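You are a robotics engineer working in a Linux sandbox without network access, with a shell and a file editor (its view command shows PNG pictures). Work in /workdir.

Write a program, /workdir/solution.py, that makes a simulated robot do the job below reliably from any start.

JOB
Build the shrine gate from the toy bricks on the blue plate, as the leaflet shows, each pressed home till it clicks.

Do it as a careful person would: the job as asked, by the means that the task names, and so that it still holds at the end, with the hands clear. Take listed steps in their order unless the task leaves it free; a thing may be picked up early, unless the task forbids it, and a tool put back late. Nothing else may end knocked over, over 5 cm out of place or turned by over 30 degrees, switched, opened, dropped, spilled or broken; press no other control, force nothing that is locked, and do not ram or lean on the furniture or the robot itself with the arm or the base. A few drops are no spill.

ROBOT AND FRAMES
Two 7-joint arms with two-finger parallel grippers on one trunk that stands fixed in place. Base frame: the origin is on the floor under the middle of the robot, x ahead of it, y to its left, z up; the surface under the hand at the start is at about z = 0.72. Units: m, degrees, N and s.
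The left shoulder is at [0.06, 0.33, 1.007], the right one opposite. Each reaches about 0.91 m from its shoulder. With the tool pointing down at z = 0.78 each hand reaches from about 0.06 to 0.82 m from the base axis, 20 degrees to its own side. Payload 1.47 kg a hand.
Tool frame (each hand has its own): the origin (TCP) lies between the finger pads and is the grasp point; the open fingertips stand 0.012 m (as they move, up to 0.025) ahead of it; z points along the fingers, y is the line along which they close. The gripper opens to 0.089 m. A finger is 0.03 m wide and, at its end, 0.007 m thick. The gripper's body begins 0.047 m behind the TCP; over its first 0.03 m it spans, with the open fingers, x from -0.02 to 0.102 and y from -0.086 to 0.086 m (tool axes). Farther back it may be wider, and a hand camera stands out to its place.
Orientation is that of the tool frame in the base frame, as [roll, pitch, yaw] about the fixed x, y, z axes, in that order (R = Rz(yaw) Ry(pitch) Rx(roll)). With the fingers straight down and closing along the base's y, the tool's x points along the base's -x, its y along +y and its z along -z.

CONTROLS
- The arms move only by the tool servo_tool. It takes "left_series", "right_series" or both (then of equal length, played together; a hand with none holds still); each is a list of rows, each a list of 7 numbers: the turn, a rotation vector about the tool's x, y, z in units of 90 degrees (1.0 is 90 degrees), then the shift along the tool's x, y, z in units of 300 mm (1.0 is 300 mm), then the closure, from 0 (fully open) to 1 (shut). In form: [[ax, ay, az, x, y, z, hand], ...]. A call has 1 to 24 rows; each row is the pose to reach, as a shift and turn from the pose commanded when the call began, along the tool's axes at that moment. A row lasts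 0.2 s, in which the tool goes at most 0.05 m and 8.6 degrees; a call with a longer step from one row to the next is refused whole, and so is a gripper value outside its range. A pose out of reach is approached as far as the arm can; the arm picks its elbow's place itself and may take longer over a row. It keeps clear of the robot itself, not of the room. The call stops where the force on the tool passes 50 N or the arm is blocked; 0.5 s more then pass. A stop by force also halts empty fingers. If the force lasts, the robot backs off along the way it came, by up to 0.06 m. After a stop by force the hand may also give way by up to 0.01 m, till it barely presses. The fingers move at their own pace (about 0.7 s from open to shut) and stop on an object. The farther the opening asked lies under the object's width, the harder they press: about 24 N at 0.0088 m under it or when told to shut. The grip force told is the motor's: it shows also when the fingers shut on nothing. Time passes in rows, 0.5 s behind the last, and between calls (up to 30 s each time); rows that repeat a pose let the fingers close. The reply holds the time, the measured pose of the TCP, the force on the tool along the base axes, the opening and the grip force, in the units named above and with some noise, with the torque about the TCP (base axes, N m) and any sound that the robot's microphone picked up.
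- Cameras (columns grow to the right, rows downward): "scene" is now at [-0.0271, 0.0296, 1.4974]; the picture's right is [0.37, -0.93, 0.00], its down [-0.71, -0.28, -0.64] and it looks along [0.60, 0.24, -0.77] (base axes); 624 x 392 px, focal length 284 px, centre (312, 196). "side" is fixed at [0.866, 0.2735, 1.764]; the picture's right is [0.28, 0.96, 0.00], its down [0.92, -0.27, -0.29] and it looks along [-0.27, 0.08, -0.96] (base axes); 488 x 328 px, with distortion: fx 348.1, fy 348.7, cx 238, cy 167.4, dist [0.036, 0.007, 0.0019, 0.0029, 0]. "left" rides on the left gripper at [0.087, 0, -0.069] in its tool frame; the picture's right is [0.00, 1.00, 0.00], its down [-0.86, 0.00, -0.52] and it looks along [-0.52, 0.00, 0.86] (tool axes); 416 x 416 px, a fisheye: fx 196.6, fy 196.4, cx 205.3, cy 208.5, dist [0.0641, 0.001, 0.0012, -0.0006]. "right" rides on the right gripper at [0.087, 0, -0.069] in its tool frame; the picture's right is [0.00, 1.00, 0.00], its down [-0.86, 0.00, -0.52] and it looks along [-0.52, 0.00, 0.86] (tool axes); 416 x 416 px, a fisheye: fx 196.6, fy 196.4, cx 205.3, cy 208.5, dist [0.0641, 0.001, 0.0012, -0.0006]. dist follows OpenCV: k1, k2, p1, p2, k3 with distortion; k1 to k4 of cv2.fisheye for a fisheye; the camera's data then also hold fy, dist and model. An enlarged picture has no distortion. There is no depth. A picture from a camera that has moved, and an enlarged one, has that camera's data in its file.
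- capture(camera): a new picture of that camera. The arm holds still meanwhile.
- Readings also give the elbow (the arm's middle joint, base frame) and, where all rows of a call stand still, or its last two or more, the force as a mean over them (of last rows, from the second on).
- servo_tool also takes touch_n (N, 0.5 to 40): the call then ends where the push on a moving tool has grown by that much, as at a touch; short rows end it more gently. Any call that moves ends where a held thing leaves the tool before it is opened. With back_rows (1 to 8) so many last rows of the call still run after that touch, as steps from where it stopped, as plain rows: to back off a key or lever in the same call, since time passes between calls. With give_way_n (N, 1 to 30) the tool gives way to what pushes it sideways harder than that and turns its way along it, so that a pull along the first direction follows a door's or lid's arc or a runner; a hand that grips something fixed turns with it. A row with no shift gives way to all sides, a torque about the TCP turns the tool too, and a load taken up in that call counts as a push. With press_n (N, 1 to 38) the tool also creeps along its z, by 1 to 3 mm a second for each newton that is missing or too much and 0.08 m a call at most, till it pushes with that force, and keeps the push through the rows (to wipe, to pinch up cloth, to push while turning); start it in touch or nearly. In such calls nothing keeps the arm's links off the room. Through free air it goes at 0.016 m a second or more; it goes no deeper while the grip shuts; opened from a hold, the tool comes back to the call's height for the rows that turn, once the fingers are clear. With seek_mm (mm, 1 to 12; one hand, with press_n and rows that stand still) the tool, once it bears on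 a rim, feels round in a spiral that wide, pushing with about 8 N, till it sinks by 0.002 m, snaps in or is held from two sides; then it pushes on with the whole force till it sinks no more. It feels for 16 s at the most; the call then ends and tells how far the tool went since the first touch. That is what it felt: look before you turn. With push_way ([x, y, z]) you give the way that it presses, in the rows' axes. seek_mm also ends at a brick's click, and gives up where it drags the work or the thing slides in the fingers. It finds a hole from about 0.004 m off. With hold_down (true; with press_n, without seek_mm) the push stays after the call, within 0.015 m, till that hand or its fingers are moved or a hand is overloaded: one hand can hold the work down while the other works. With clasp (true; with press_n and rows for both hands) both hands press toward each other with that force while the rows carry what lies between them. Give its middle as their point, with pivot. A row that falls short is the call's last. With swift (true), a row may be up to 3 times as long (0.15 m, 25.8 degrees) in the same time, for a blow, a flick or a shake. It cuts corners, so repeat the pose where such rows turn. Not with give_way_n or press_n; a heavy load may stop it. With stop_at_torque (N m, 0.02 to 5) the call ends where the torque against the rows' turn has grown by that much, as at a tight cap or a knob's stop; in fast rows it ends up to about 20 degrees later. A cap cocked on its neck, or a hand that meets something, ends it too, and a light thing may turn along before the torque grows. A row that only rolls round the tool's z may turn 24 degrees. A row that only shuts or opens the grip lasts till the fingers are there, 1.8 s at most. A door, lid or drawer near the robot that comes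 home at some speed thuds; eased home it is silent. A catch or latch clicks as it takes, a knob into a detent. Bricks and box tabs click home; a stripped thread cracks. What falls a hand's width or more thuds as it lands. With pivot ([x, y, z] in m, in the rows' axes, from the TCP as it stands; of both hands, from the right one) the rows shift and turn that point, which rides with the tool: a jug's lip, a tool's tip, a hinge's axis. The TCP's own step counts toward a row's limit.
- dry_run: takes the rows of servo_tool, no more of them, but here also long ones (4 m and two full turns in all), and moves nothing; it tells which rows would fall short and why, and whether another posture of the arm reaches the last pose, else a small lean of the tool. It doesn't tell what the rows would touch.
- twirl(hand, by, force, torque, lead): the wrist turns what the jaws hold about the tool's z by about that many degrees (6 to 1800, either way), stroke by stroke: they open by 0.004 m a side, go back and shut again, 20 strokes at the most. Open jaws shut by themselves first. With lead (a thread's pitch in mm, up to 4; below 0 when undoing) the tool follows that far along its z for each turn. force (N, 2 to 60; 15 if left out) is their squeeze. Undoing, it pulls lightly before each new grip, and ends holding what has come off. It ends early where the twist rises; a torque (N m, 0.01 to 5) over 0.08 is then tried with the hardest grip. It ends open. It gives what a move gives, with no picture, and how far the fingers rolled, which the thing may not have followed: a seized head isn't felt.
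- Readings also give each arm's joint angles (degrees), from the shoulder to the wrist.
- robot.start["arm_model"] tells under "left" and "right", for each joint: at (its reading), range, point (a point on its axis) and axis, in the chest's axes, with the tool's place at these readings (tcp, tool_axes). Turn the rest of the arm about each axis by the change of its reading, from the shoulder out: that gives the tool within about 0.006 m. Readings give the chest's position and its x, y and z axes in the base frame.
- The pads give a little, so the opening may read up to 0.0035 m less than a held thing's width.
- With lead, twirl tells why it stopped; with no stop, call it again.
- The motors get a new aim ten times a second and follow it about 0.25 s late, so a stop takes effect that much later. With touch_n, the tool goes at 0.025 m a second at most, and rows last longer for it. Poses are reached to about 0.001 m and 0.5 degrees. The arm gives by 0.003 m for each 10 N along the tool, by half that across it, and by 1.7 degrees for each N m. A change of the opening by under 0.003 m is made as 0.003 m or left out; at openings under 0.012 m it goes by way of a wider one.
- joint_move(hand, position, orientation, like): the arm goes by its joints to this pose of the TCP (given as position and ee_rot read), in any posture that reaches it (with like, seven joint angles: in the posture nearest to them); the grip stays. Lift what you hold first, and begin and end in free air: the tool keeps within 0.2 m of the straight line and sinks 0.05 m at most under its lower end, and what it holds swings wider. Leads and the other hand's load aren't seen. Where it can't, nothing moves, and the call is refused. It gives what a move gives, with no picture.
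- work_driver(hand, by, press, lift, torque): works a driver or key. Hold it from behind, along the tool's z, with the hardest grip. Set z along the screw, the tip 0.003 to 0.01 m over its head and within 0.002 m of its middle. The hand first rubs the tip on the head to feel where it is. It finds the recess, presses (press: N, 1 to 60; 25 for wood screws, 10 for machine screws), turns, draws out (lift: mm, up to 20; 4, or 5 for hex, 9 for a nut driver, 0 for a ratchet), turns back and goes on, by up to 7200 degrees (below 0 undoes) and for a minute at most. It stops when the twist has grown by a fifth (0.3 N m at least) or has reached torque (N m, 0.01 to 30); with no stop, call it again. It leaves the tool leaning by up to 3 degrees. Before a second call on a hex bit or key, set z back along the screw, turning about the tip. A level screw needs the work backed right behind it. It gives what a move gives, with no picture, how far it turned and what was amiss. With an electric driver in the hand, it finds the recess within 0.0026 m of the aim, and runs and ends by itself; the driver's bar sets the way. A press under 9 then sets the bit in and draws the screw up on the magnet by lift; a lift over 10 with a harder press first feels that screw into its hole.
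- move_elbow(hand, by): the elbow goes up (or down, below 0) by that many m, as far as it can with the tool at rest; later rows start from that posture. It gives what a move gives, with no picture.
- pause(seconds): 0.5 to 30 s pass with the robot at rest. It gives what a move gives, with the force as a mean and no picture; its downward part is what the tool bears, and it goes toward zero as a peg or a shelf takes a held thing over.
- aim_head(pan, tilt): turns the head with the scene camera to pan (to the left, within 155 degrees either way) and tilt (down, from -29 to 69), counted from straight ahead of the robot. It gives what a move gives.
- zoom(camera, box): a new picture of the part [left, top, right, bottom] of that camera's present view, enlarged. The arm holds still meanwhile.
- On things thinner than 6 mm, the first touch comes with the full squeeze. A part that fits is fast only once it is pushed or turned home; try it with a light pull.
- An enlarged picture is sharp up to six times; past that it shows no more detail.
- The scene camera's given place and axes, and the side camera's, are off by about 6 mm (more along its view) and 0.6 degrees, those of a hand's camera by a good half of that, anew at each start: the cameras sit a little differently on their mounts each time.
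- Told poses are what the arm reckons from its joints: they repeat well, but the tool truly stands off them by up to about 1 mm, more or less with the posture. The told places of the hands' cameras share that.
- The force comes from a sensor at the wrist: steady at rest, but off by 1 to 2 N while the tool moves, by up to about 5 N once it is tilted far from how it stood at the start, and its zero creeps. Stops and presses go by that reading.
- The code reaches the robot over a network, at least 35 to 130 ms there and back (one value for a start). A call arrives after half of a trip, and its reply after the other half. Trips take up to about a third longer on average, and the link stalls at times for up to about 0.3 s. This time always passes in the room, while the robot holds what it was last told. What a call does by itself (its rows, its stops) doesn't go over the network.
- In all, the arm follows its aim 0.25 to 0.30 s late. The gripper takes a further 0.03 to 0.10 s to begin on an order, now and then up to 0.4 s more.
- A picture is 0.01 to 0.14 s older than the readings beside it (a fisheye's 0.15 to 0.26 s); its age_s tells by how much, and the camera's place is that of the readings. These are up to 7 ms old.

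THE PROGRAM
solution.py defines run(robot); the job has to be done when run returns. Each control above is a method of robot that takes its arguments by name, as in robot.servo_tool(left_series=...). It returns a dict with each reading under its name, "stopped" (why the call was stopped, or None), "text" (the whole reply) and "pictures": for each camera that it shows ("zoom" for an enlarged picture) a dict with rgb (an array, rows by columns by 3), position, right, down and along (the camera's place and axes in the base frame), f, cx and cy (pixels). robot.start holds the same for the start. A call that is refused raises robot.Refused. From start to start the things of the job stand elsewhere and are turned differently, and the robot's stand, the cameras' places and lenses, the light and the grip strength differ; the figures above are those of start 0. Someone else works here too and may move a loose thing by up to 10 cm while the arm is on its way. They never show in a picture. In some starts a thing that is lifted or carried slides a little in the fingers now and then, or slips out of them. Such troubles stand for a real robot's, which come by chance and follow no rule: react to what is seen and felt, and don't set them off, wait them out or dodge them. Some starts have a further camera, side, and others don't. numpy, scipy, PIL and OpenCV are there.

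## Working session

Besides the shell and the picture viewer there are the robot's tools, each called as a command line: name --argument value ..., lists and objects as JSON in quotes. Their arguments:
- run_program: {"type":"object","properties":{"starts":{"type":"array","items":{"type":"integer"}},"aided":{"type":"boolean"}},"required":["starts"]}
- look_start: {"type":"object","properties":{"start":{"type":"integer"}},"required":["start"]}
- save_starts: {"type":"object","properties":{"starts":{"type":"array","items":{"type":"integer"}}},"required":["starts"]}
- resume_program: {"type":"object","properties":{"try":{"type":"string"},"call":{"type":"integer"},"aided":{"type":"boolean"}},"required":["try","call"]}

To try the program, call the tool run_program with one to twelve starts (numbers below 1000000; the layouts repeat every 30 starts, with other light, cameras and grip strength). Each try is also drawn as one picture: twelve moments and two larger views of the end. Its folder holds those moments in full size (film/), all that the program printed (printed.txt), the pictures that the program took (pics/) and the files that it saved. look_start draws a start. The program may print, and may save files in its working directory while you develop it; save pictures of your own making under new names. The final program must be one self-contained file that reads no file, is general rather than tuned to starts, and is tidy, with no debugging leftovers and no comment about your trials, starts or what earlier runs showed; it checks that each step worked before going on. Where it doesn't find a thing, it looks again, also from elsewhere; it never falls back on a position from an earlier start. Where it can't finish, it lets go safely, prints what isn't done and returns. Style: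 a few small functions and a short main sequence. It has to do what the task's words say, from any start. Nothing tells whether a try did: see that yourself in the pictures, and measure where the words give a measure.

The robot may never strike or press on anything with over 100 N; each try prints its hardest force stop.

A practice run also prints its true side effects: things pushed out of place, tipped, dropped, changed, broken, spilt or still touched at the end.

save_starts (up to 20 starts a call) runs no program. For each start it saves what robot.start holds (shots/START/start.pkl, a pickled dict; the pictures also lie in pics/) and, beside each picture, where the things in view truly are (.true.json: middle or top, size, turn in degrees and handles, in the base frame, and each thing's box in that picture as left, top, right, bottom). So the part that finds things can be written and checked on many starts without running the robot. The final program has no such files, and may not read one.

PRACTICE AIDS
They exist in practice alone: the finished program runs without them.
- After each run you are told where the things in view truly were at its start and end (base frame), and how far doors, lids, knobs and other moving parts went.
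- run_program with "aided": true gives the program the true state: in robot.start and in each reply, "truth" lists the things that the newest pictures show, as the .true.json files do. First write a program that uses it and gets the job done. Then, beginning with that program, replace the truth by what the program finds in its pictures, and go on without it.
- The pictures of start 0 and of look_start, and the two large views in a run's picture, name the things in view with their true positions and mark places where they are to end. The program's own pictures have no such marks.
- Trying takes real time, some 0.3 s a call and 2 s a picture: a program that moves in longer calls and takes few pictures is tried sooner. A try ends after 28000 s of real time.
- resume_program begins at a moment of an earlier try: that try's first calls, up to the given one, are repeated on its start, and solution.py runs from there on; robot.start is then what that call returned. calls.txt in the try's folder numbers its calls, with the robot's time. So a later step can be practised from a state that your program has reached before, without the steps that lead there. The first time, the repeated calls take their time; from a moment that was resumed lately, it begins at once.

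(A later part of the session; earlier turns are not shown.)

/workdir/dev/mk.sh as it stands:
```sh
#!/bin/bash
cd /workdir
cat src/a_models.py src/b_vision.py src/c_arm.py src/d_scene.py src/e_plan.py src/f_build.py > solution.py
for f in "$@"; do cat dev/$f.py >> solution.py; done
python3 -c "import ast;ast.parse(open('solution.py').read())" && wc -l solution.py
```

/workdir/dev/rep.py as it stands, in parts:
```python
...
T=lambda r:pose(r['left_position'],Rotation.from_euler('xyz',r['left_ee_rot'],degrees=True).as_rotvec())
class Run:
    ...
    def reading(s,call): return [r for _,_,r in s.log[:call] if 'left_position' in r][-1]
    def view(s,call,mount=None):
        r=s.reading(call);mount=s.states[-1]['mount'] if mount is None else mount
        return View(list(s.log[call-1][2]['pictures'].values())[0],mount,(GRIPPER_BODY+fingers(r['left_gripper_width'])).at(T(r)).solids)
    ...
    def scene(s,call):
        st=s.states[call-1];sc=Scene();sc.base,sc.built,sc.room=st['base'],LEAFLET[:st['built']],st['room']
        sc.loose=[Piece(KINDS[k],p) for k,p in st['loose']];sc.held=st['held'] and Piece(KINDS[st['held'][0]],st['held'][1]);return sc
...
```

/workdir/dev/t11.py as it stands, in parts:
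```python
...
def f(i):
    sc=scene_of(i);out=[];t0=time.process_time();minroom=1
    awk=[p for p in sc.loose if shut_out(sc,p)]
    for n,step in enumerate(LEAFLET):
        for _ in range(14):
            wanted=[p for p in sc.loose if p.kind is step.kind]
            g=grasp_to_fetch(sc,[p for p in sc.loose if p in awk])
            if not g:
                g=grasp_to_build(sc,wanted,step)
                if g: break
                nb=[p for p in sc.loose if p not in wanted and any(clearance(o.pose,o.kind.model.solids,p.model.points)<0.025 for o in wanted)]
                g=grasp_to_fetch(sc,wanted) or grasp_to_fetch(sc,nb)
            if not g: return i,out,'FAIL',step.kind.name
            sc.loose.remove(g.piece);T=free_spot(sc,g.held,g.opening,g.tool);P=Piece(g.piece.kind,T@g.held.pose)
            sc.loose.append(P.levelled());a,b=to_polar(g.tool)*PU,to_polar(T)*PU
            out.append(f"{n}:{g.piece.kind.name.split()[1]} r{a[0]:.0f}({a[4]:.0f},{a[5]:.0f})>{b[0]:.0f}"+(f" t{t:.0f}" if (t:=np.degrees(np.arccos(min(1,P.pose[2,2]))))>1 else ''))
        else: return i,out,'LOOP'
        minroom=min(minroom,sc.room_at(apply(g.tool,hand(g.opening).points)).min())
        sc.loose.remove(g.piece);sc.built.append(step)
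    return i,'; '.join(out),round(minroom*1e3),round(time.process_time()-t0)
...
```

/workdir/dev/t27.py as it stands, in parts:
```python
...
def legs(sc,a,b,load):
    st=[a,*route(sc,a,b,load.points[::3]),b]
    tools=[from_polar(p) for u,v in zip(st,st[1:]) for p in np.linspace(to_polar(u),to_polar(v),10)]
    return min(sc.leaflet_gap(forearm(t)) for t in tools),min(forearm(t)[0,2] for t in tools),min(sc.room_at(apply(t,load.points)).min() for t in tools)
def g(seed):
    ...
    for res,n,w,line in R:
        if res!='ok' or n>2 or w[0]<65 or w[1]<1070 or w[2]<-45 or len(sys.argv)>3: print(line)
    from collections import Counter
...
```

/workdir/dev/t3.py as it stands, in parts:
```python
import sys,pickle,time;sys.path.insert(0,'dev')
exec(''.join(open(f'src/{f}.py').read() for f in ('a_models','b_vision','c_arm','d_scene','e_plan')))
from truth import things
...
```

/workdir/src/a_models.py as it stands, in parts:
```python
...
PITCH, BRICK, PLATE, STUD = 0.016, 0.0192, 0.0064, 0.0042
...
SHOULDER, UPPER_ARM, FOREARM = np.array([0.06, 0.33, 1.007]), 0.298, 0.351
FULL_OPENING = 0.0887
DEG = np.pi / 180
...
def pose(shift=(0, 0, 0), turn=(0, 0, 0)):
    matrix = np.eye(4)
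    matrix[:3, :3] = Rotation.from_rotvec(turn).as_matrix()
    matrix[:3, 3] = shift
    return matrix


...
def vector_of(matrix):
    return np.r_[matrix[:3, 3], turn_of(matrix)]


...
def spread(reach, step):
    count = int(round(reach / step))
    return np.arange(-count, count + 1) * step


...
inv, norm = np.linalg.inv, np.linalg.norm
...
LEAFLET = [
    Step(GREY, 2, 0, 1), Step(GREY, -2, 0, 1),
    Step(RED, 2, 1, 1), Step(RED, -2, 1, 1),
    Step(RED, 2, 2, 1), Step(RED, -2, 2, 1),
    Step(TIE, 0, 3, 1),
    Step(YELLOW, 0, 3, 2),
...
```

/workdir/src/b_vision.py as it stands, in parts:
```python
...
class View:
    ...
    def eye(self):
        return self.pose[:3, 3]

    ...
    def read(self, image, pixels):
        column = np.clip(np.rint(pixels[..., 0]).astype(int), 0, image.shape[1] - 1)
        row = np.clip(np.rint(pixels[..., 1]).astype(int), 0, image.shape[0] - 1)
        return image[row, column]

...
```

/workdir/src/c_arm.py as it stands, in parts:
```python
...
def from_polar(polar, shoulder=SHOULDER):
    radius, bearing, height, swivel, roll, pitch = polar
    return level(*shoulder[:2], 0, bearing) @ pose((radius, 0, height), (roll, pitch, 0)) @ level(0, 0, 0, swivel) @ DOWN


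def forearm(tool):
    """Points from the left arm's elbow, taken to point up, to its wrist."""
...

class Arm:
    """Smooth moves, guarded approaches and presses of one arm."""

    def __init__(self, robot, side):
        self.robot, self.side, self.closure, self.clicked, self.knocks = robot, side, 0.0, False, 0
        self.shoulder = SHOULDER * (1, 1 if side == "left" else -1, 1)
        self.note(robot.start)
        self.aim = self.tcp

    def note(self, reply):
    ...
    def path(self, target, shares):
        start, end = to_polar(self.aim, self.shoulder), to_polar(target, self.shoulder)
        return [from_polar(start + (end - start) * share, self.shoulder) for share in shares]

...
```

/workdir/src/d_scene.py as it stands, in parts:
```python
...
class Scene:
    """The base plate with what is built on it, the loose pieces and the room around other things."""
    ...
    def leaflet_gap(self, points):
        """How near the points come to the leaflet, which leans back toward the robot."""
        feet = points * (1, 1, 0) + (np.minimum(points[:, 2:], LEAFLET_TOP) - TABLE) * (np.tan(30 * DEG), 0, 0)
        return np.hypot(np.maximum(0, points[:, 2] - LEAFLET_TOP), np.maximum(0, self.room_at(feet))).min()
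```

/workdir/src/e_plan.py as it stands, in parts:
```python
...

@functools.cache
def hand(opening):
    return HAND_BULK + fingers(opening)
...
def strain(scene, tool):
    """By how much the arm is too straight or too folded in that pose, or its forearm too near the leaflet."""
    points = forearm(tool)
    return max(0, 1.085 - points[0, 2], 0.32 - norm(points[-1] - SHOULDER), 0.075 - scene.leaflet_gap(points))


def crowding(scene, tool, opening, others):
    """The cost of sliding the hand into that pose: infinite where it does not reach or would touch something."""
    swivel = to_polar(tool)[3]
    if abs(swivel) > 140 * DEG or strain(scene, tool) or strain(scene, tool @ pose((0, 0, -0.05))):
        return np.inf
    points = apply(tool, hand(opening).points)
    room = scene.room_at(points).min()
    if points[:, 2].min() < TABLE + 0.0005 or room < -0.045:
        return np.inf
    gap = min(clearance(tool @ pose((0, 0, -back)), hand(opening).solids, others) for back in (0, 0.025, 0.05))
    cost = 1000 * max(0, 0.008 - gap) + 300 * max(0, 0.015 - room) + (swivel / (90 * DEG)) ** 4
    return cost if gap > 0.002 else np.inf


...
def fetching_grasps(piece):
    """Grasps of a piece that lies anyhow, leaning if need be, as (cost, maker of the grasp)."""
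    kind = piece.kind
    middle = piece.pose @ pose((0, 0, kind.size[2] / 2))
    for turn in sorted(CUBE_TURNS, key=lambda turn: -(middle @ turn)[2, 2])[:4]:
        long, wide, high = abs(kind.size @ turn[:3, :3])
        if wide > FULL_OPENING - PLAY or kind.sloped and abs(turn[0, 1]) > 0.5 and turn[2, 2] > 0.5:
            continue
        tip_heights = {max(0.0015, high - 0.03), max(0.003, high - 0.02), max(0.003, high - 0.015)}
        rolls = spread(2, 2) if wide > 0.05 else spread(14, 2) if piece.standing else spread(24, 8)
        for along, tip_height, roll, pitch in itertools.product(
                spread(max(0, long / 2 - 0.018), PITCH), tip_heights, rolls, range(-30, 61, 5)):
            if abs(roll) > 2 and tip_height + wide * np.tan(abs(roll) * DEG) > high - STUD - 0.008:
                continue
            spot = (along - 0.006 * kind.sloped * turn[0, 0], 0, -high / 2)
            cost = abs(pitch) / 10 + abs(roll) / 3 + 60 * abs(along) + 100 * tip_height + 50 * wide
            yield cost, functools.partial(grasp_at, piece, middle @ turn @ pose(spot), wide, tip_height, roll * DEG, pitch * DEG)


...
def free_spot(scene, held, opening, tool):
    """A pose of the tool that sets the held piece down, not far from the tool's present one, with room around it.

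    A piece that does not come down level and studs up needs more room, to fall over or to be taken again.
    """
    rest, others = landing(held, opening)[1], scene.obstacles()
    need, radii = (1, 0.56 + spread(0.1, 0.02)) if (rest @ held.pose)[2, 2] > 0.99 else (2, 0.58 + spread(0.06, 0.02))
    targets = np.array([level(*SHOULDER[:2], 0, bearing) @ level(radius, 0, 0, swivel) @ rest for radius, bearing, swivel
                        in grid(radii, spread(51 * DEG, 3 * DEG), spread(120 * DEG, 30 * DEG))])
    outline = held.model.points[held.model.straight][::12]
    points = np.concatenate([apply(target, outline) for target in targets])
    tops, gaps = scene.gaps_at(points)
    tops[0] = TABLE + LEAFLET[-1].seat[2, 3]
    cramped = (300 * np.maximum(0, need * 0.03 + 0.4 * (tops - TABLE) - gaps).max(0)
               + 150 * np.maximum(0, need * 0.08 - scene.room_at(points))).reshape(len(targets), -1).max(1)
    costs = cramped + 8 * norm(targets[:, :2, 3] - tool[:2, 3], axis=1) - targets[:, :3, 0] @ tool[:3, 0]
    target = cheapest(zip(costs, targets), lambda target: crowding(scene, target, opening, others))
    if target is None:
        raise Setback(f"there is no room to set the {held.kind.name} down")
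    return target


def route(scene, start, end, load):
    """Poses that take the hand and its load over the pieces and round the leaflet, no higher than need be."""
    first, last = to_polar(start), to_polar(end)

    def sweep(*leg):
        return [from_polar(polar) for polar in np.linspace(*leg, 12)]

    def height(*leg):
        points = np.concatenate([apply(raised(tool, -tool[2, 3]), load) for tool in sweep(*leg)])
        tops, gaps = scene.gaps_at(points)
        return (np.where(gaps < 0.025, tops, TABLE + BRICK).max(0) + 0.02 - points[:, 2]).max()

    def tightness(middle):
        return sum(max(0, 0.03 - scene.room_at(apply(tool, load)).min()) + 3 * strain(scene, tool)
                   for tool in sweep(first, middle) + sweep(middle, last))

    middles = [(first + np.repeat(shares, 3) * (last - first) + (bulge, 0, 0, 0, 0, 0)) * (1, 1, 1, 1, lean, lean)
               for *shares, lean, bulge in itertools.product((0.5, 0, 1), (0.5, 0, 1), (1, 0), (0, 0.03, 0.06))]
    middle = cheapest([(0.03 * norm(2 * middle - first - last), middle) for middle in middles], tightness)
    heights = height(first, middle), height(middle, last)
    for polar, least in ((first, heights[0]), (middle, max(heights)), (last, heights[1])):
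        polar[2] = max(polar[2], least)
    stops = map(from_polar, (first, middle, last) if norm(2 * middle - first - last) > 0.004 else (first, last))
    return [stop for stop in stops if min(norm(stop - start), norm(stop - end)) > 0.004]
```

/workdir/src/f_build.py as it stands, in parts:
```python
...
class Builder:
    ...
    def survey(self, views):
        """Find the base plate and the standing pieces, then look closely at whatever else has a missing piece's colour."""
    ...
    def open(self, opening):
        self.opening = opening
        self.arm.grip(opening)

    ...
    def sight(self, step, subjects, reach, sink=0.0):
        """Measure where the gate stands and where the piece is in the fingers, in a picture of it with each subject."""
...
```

```bash
cd /workdir && cat > dev/sub.py <<'EOF'
def sub(path, old, new):
    s=open(path).read(); assert s.count(old)==1,(path,old,s.count(old)); open(path,'w').write(s.replace(old,new))
A,B,C,D,E,F=[f'/workdir/src/{n}.py' for n in ('a_models','b_vision','c_arm','d_scene','e_plan','f_build')]
EOF
python3 - <<'EOF'
import sys;sys.path.insert(0,'dev')
from sub import *
sub(A,'''FULL_OPENING = 0.0887''','''FOLDED, STRETCHED = 0.32, 0.643
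FULL_OPENING = 0.0887''')
sub(C,'''class Arm:
''','''def span_of(tool):
    """How far the left arm's wrist is from its shoulder."""
    return norm(forearm(tool)[-1] - SHOULDER)


class Arm:
''')
sub(E,'''    points = forearm(tool)
    return max(0, 1.085 - points[0, 2], 0.32 - norm(points[-1] - SHOULDER), 0.075 - scene.leaflet_gap(points))
''','''    span = span_of(tool)
    return max(0, span - STRETCHED, FOLDED - span, 0.075 - scene.leaflet_gap(forearm(tool)))
''')
sub(E,'''    cost = 1000 * max(0, 0.008 - gap) + 300 * max(0, 0.015 - room) + (swivel / (90 * DEG)) ** 4
    return cost if gap > 0.002 else np.inf
''','''    cost = 1000 * max(0, 0.008 - gap) + 300 * max(0, 0.015 - room) + 60 * max(0, span_of(tool) - STRETCHED + 0.02)
    return cost + (swivel / (90 * DEG)) ** 4 if gap > 0.002 else np.inf
''')
sub(E,'''        rolls = spread(2, 2) if wide > 0.05 else spread(14, 2) if piece.standing else spread(24, 8)
''','''        rolls = spread(2, 2) if wide > 0.05 else spread(20, 2) if piece.standing else spread(24, 8)
''')
s=open(E).read()
a=s.index('            if abs(roll) > 2 and');b=s.index('@functools.cache\ndef ways_up')
s=s[:a]+'''            bite = high - STUD * (turn[2, 2] > 0.5) - tip_height - (wide + 0.011) * np.sin(abs(roll) * DEG)
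            spot = middle @ turn @ pose((along - 0.006 * kind.sloped * turn[0, 0], 0, -high / 2))
            cost = abs(pitch) / 10 + abs(roll) / 3 + 60 * abs(along) + 100 * tip_height + 50 * wide + 800 * max(0, 0.008 - bite)
            if bite > 0.0025:
                yield cost, functools.partial(grasp_at, piece, spot, wide, tip_height, roll * DEG, pitch * DEG)


'''+s[b:]
open(E,'w').write(s)
sub(E,'''        polar[2] = max(polar[2], least)
''','''        polar[2] = max(polar[2], least)
        polar[0] -= max(0, span_of(from_polar(polar)) - STRETCHED + 0.002)
''')
EOF
sed -i 's/out.append(f"{n}:{g.piece.kind.name.split()\[1\]} r{a\[0\]:.0f}({a\[4\]:.0f},{a\[5\]:.0f})>{b\[0\]:.0f}"/out.append(f"{n}:{g.piece.kind.name.split()[1]} r{a[0]:.0f} roll{abs(np.degrees(np.arcsin(g.tool[2,1]))):.0f} p{abs(np.degrees(np.arcsin(g.tool[2,0]))):.0f}>{b[0]:.0f}"/' dev/t11.py; timeout 560 python3 dev/t11.py | cut -c1-200
```

```text
0  -13 1
1 0:2x2 r718 roll0 p5>660; 0:2x2 r733 roll0 p10>580 15 2
2 0:2x3 r727 roll2 p0>660; 0:2x8 r395 roll0 p5>460; 0:2x8 r781 roll16 p0>660 64 11
3 0:2x2 r517 roll0 p0>460; 0:2x2 r728 roll0 p5>660; 0:2x8 r737 roll0 p10>660; 0:2x3 r726 roll0 p10>620 -1 7
4 0:2x4 r555 roll0 p0>600; 0:2x3 r744 roll0 p15>660 -19 2
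5 0:2x8 r723 roll0 p10>660; 0:2x2 r745 roll0 p15>600 22 3
6 0:2x2 r728 roll0 p5>660; 0:2x2 r754 roll0 p20>660 66 2
7 0:2x2 r744 roll0 p10>660; 0:2x3 r771 roll0 p25>660; 0:2x8 r432 roll0 p5>460 -22 4
8 0:2x2 r751 roll0 p15>660 -1 1
9 0:2x2 r738 roll0 p10>660; 0:2x2 r735 roll0 p10>660; 0:2x3 r733 roll0 p10>620 22 3
10 0:2x8 r746 roll8 p0>660; 0:2x3 r750 roll8 p0>660 11 6
11 0:2x2 r745 roll0 p10>660 -5 1
12 0:2x2 r736 roll0 p10>560; 0:2x8 r743 roll0 p20>600; 0:2x3 r765 roll12 p0>660 40 6
13 0:2x3 r761 roll0 p20>620; 0:2x8 r383 roll0 p10>460 -4 3
14 0:2x2 r735 roll0 p10>540; 0:2x3 r727 roll2 p5>660 9 2
15 ['0:2x2 r728 roll0 p15>660', '0:2x8 r779 roll14 p10>660', '0:2x2 r561 roll0 p25>600', '7:2x2 r594 roll0 p5>600', '7:2x2 r600 roll0 p5>600', '7:2x2 r600 roll0 p5>600', '7:2x2 r600 roll0 p5>600', '7:
16 0:2x2 r737 roll0 p10>660; 0:2x3 r720 roll2 p0>600; 0:2x8 r719 roll2 p0>560 7 9
17 0:2x2 r493 roll0 p0>520; 0:2x2 r650 roll0 p0>540; 0:2x2 r734 roll0 p10>660; 0:2x8 r755 roll10 p0>660; 0:2x3 r760 roll10 p0>620 71 11
18 0:2x2 r511 roll0 p0>560; 0:2x8 r745 roll8 p0>660; 0:2x3 r754 roll10 p0>660 36 7
19 0:2x3 r726 roll2 p0>660 -10 2
20 0:2x8 r392 roll0 p5>460; 0:2x3 r763 roll8 p10>660 15 3
21 0:2x2 r755 roll0 p15>660; 0:2x3 r754 roll8 p5>660 29 2
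22 0:2x3 r754 roll0 p20>660; 0:2x8 r766 roll8 p20>660 5 6
23 0:2x3 r777 roll16 p0>620 28 2
24 0:2x4 r546 roll0 p0>620; 0:2x2 r720 roll0 p5>640; 0:2x2 r732 roll0 p10>660; 0:2x2 r755 roll0 p20>660 -11 3
25 0:2x2 r549 roll0 p0>520; 0:2x3 r735 roll0 p15>660 21 2
26 0:2x2 r720 roll0 p5>660; 0:2x3 r718 roll0 p5>660; 0:2x8 r763 roll12 p0>660 44 6
27 0:2x8 r757 roll0 p20>660; 0:2x3 r759 roll10 p10>660 -2 4
28 0:2x2 r721 roll0 p5>660; 0:2x3 r725 roll0 p10>660; 0:2x8 r763 roll12 p0>540; 0:2x8 r371 roll0 p30>600 83 9
29 0:2x2 r524 roll0 p0>580; 0:2x2 r749 roll0 p15>660; 0:2x3 r732 roll2 p5>620; 0:2x8 r775 roll0 p25>660 -13 7
```

```bash
cd /workdir && sed -i 's/min(forearm(t)\[0,2\] for t in tools)/-max(span_of(t) for t in tools)/; s/w\[1\]<1070/w[1]<-646/' dev/t27.py && timeout 570 python3 dev/t27.py 0 60 | cut -c1-220
```

```text
4 L21 2x3s f0 r0.72 az3 gap22 room358 NOGRASP  worst [0. 0. 0.] cpu7
14 L4 2x4 f1 r0.54 az17 gap54 room36 ok sw1(-0,5)>r620(-2,4)t0 sw-60(13,8)>r620(-48,-28)t20 sw31(0,0)>r620(-43,-25)t40 worst [  85. -597.   24.] cpu17
26 L25 2x8p f1 r0.41 az-26 gap91 room101 LOOP sw2(0,0)>r520(0,0)t0 sw0(0,0)>r520(0,0)t0 sw0(0,0)>r520(0,0)t0 sw0(0,0)>r520(0,0)t0 sw0(0,0)>r520(0,0)t0 sw0(0,0)>r520(0,0)t0 worst [ 156. -518.   55.] cpu35
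33 L25 2x8p f1 r0.41 az-28 gap66 room141 LOOP sw38(0,0)>r520(0,0)t0 sw30(0,0)>r520(0,0)t0 sw30(0,0)>r520(0,0)t0 sw30(0,0)>r520(0,0)t0 sw30(0,0)>r520(0,0)t0 sw30(0,0)>r520(0,0)t0 worst [ 159. -518.   55.] cpu41
Counter({('ok', 1): 37, ('ok', 2): 19, ('LOOP', 6): 2, ('NOGRASP', 0): 1, ('ok', 3): 1})
```

```bash
cd /workdir && python3 - <<'EOF'
import sys;sys.path.insert(0,'dev')
from sub import *
sub(E,'(2, 0.58 + spread(0.06, 0.02))','(2, 0.62 + spread(0.04, 0.02))')
EOF
(timeout 280 python3 dev/t27.py 26 27 v & timeout 280 python3 dev/t27.py 33 34 v; wait) | cut -c1-220; timeout 400 python3 dev/t27.py 60 100 | cut -c1-220
```

```text
33 L25 2x8p f1 r0.41 az-28 gap66 room141 ok sw38(0,0)>r580(0,0)t0 sw31(23,-39)>r580(-63,0)t18 sw3(0,0)>r580(-66,-0)t24 worst [ 156. -578.   55.] cpu15
Counter({('ok', 3): 1})
26 L25 2x8p f1 r0.41 az-26 gap91 room101 ok sw2(0,0)>r580(0,0)t0 sw0(-0,-55)>r580(-53,0)t18 sw2(0,0)>r580(-62,-0)t28 worst [  86. -570.   34.] cpu15
Counter({('ok', 3): 1})
81 L1 2x8p f1 r0.48 az-26 gap22 room114 ok sw8(0,0)>r580(-0,-0)t0 sw0(0,-55)>r580(-53,0)t18 sw2(0,0)>r580(-62,-0)t28 worst [  90. -570.   34.] cpu17
93 L27 2x3s f1 r0.64 az7 gap4 room179 ok sw-17(3,10)>r640(5,9)t0 sw59(-13,8)>r660(48,-28)t20 sw-31(0,0)>r660(43,-25)t40 worst [ 109. -640.   66.] cpu18
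Counter({('ok', 1): 27, ('ok', 2): 11, ('ok', 3): 2})
```

```bash
cd /workdir && cat > dev/t31.py <<'EOF'
"""offline smoke test: survey and sight on logged pictures"""
from rep import *
import functools
exec(open('src/f_build.py').read())
R=Run(sys.argv[1]);b=Builder.__new__(Builder)
class O: pass
b.arm,b.eye=O(),O();b.arm.width=.03;n=0
for i,(nm,k,r) in enumerate(R.log):
    st=R.states[i]
    if nm=='zoom' and st['held'] and R.log[i+1][0]!='zoom':
        two=R.log[i-1][0]=='zoom';sc=b.scene=R.scene(i+1);b.held=sc.held;step=LEAFLET[st['built']]
        vs=[R.view(i),R.view(i+1)][not two:] if two else [R.view(i+1)];it=iter(vs);b.eye.look_at=lambda *a:next(it);b.arm.tcp=T(R.reading(i+1))
        h,bs=b.held.pose.copy(),sc.base.copy();t=time.time()
        b.sight(step,[sc.gate]*len(vs),*((.002,) if two else (.008,.008)));nx=R.scene(i+2)
        print(i,st['built'],two,'held',vector_of(b.held.pose@inv(nx.held.pose))[:3]*1e3,'base',vector_of(inv(nx.base)@sc.base)*U,round(time.time()-t,1));n+=1
        if n>int(sys.argv[2]): break
b.scene=Scene();b.overview=None;t=time.time();b.survey(R.survey(40));print(len(b.scene.loose),len(b.awkward),time.time()-t)
EOF
python3 dev/t31.py 025_start104 14
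```

```text
30 0 False held [0.02 0.21 0.34] base [ 0.18 -0.02  0.    0.    0.    0.03] 0.9
37 0 True held [0.86 0.17 0.01] base [0.57 0.02 0.   0.   0.   0.08] 1.5
54 1 False held [0.1  0.3  0.27] base [ 0.04 -0.02  0.    0.    0.    0.  ] 1.1
61 1 True held [0.43 0.19 0.  ] base [ 0.09  0.02  0.    0.    0.   -0.04] 1.6
78 2 False held [0.09 0.27 0.7 ] base [0.3  0.04 0.   0.   0.   0.04] 0.9
85 2 True held [0.71 0.16 0.  ] base [0.49 0.09 0.   0.   0.   0.06] 1.8
105 3 False held [-0.29 -0.11  0.69] base [-0.31  0.01  0.    0.    0.   -0.01] 1.0
112 3 True held [ 0.44 -0.    0.  ] base [-0.33  0.02  0.    0.    0.   -0.02] 1.8
129 4 False held [0.13 0.31 0.78] base [0.28 0.13 0.   0.   0.   0.05] 1.3
136 4 True held [1.11 0.2  0.  ] base [0.53 0.1  0.   0.   0.   0.11] 2.3
154 5 False held [0.3  0.18 0.19] base [-0.03  0.07  0.    0.    0.   -0.  ] 1.3
161 5 True held [0.82 0.15 0.  ] base [ 0.13  0.07  0.    0.    0.   -0.02] 1.8
170 5 True held [0.61 0.1  0.  ] base [ 0.07  0.07  0.    0.    0.   -0.03] 1.9
189 6 False held [-0.23 -0.05  0.43] base [-0.21  0.05  0.    0.    0.   -0.  ] 1.8
196 6 True held [0.04 0.   0.  ] base [-0.04 -0.02  0.    0.    0.   -0.  ] 2.8
14 2 16.120105981826782
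```

```bash
cd /workdir && dev/mk.sh debug
```

```text
1411 solution.py
```

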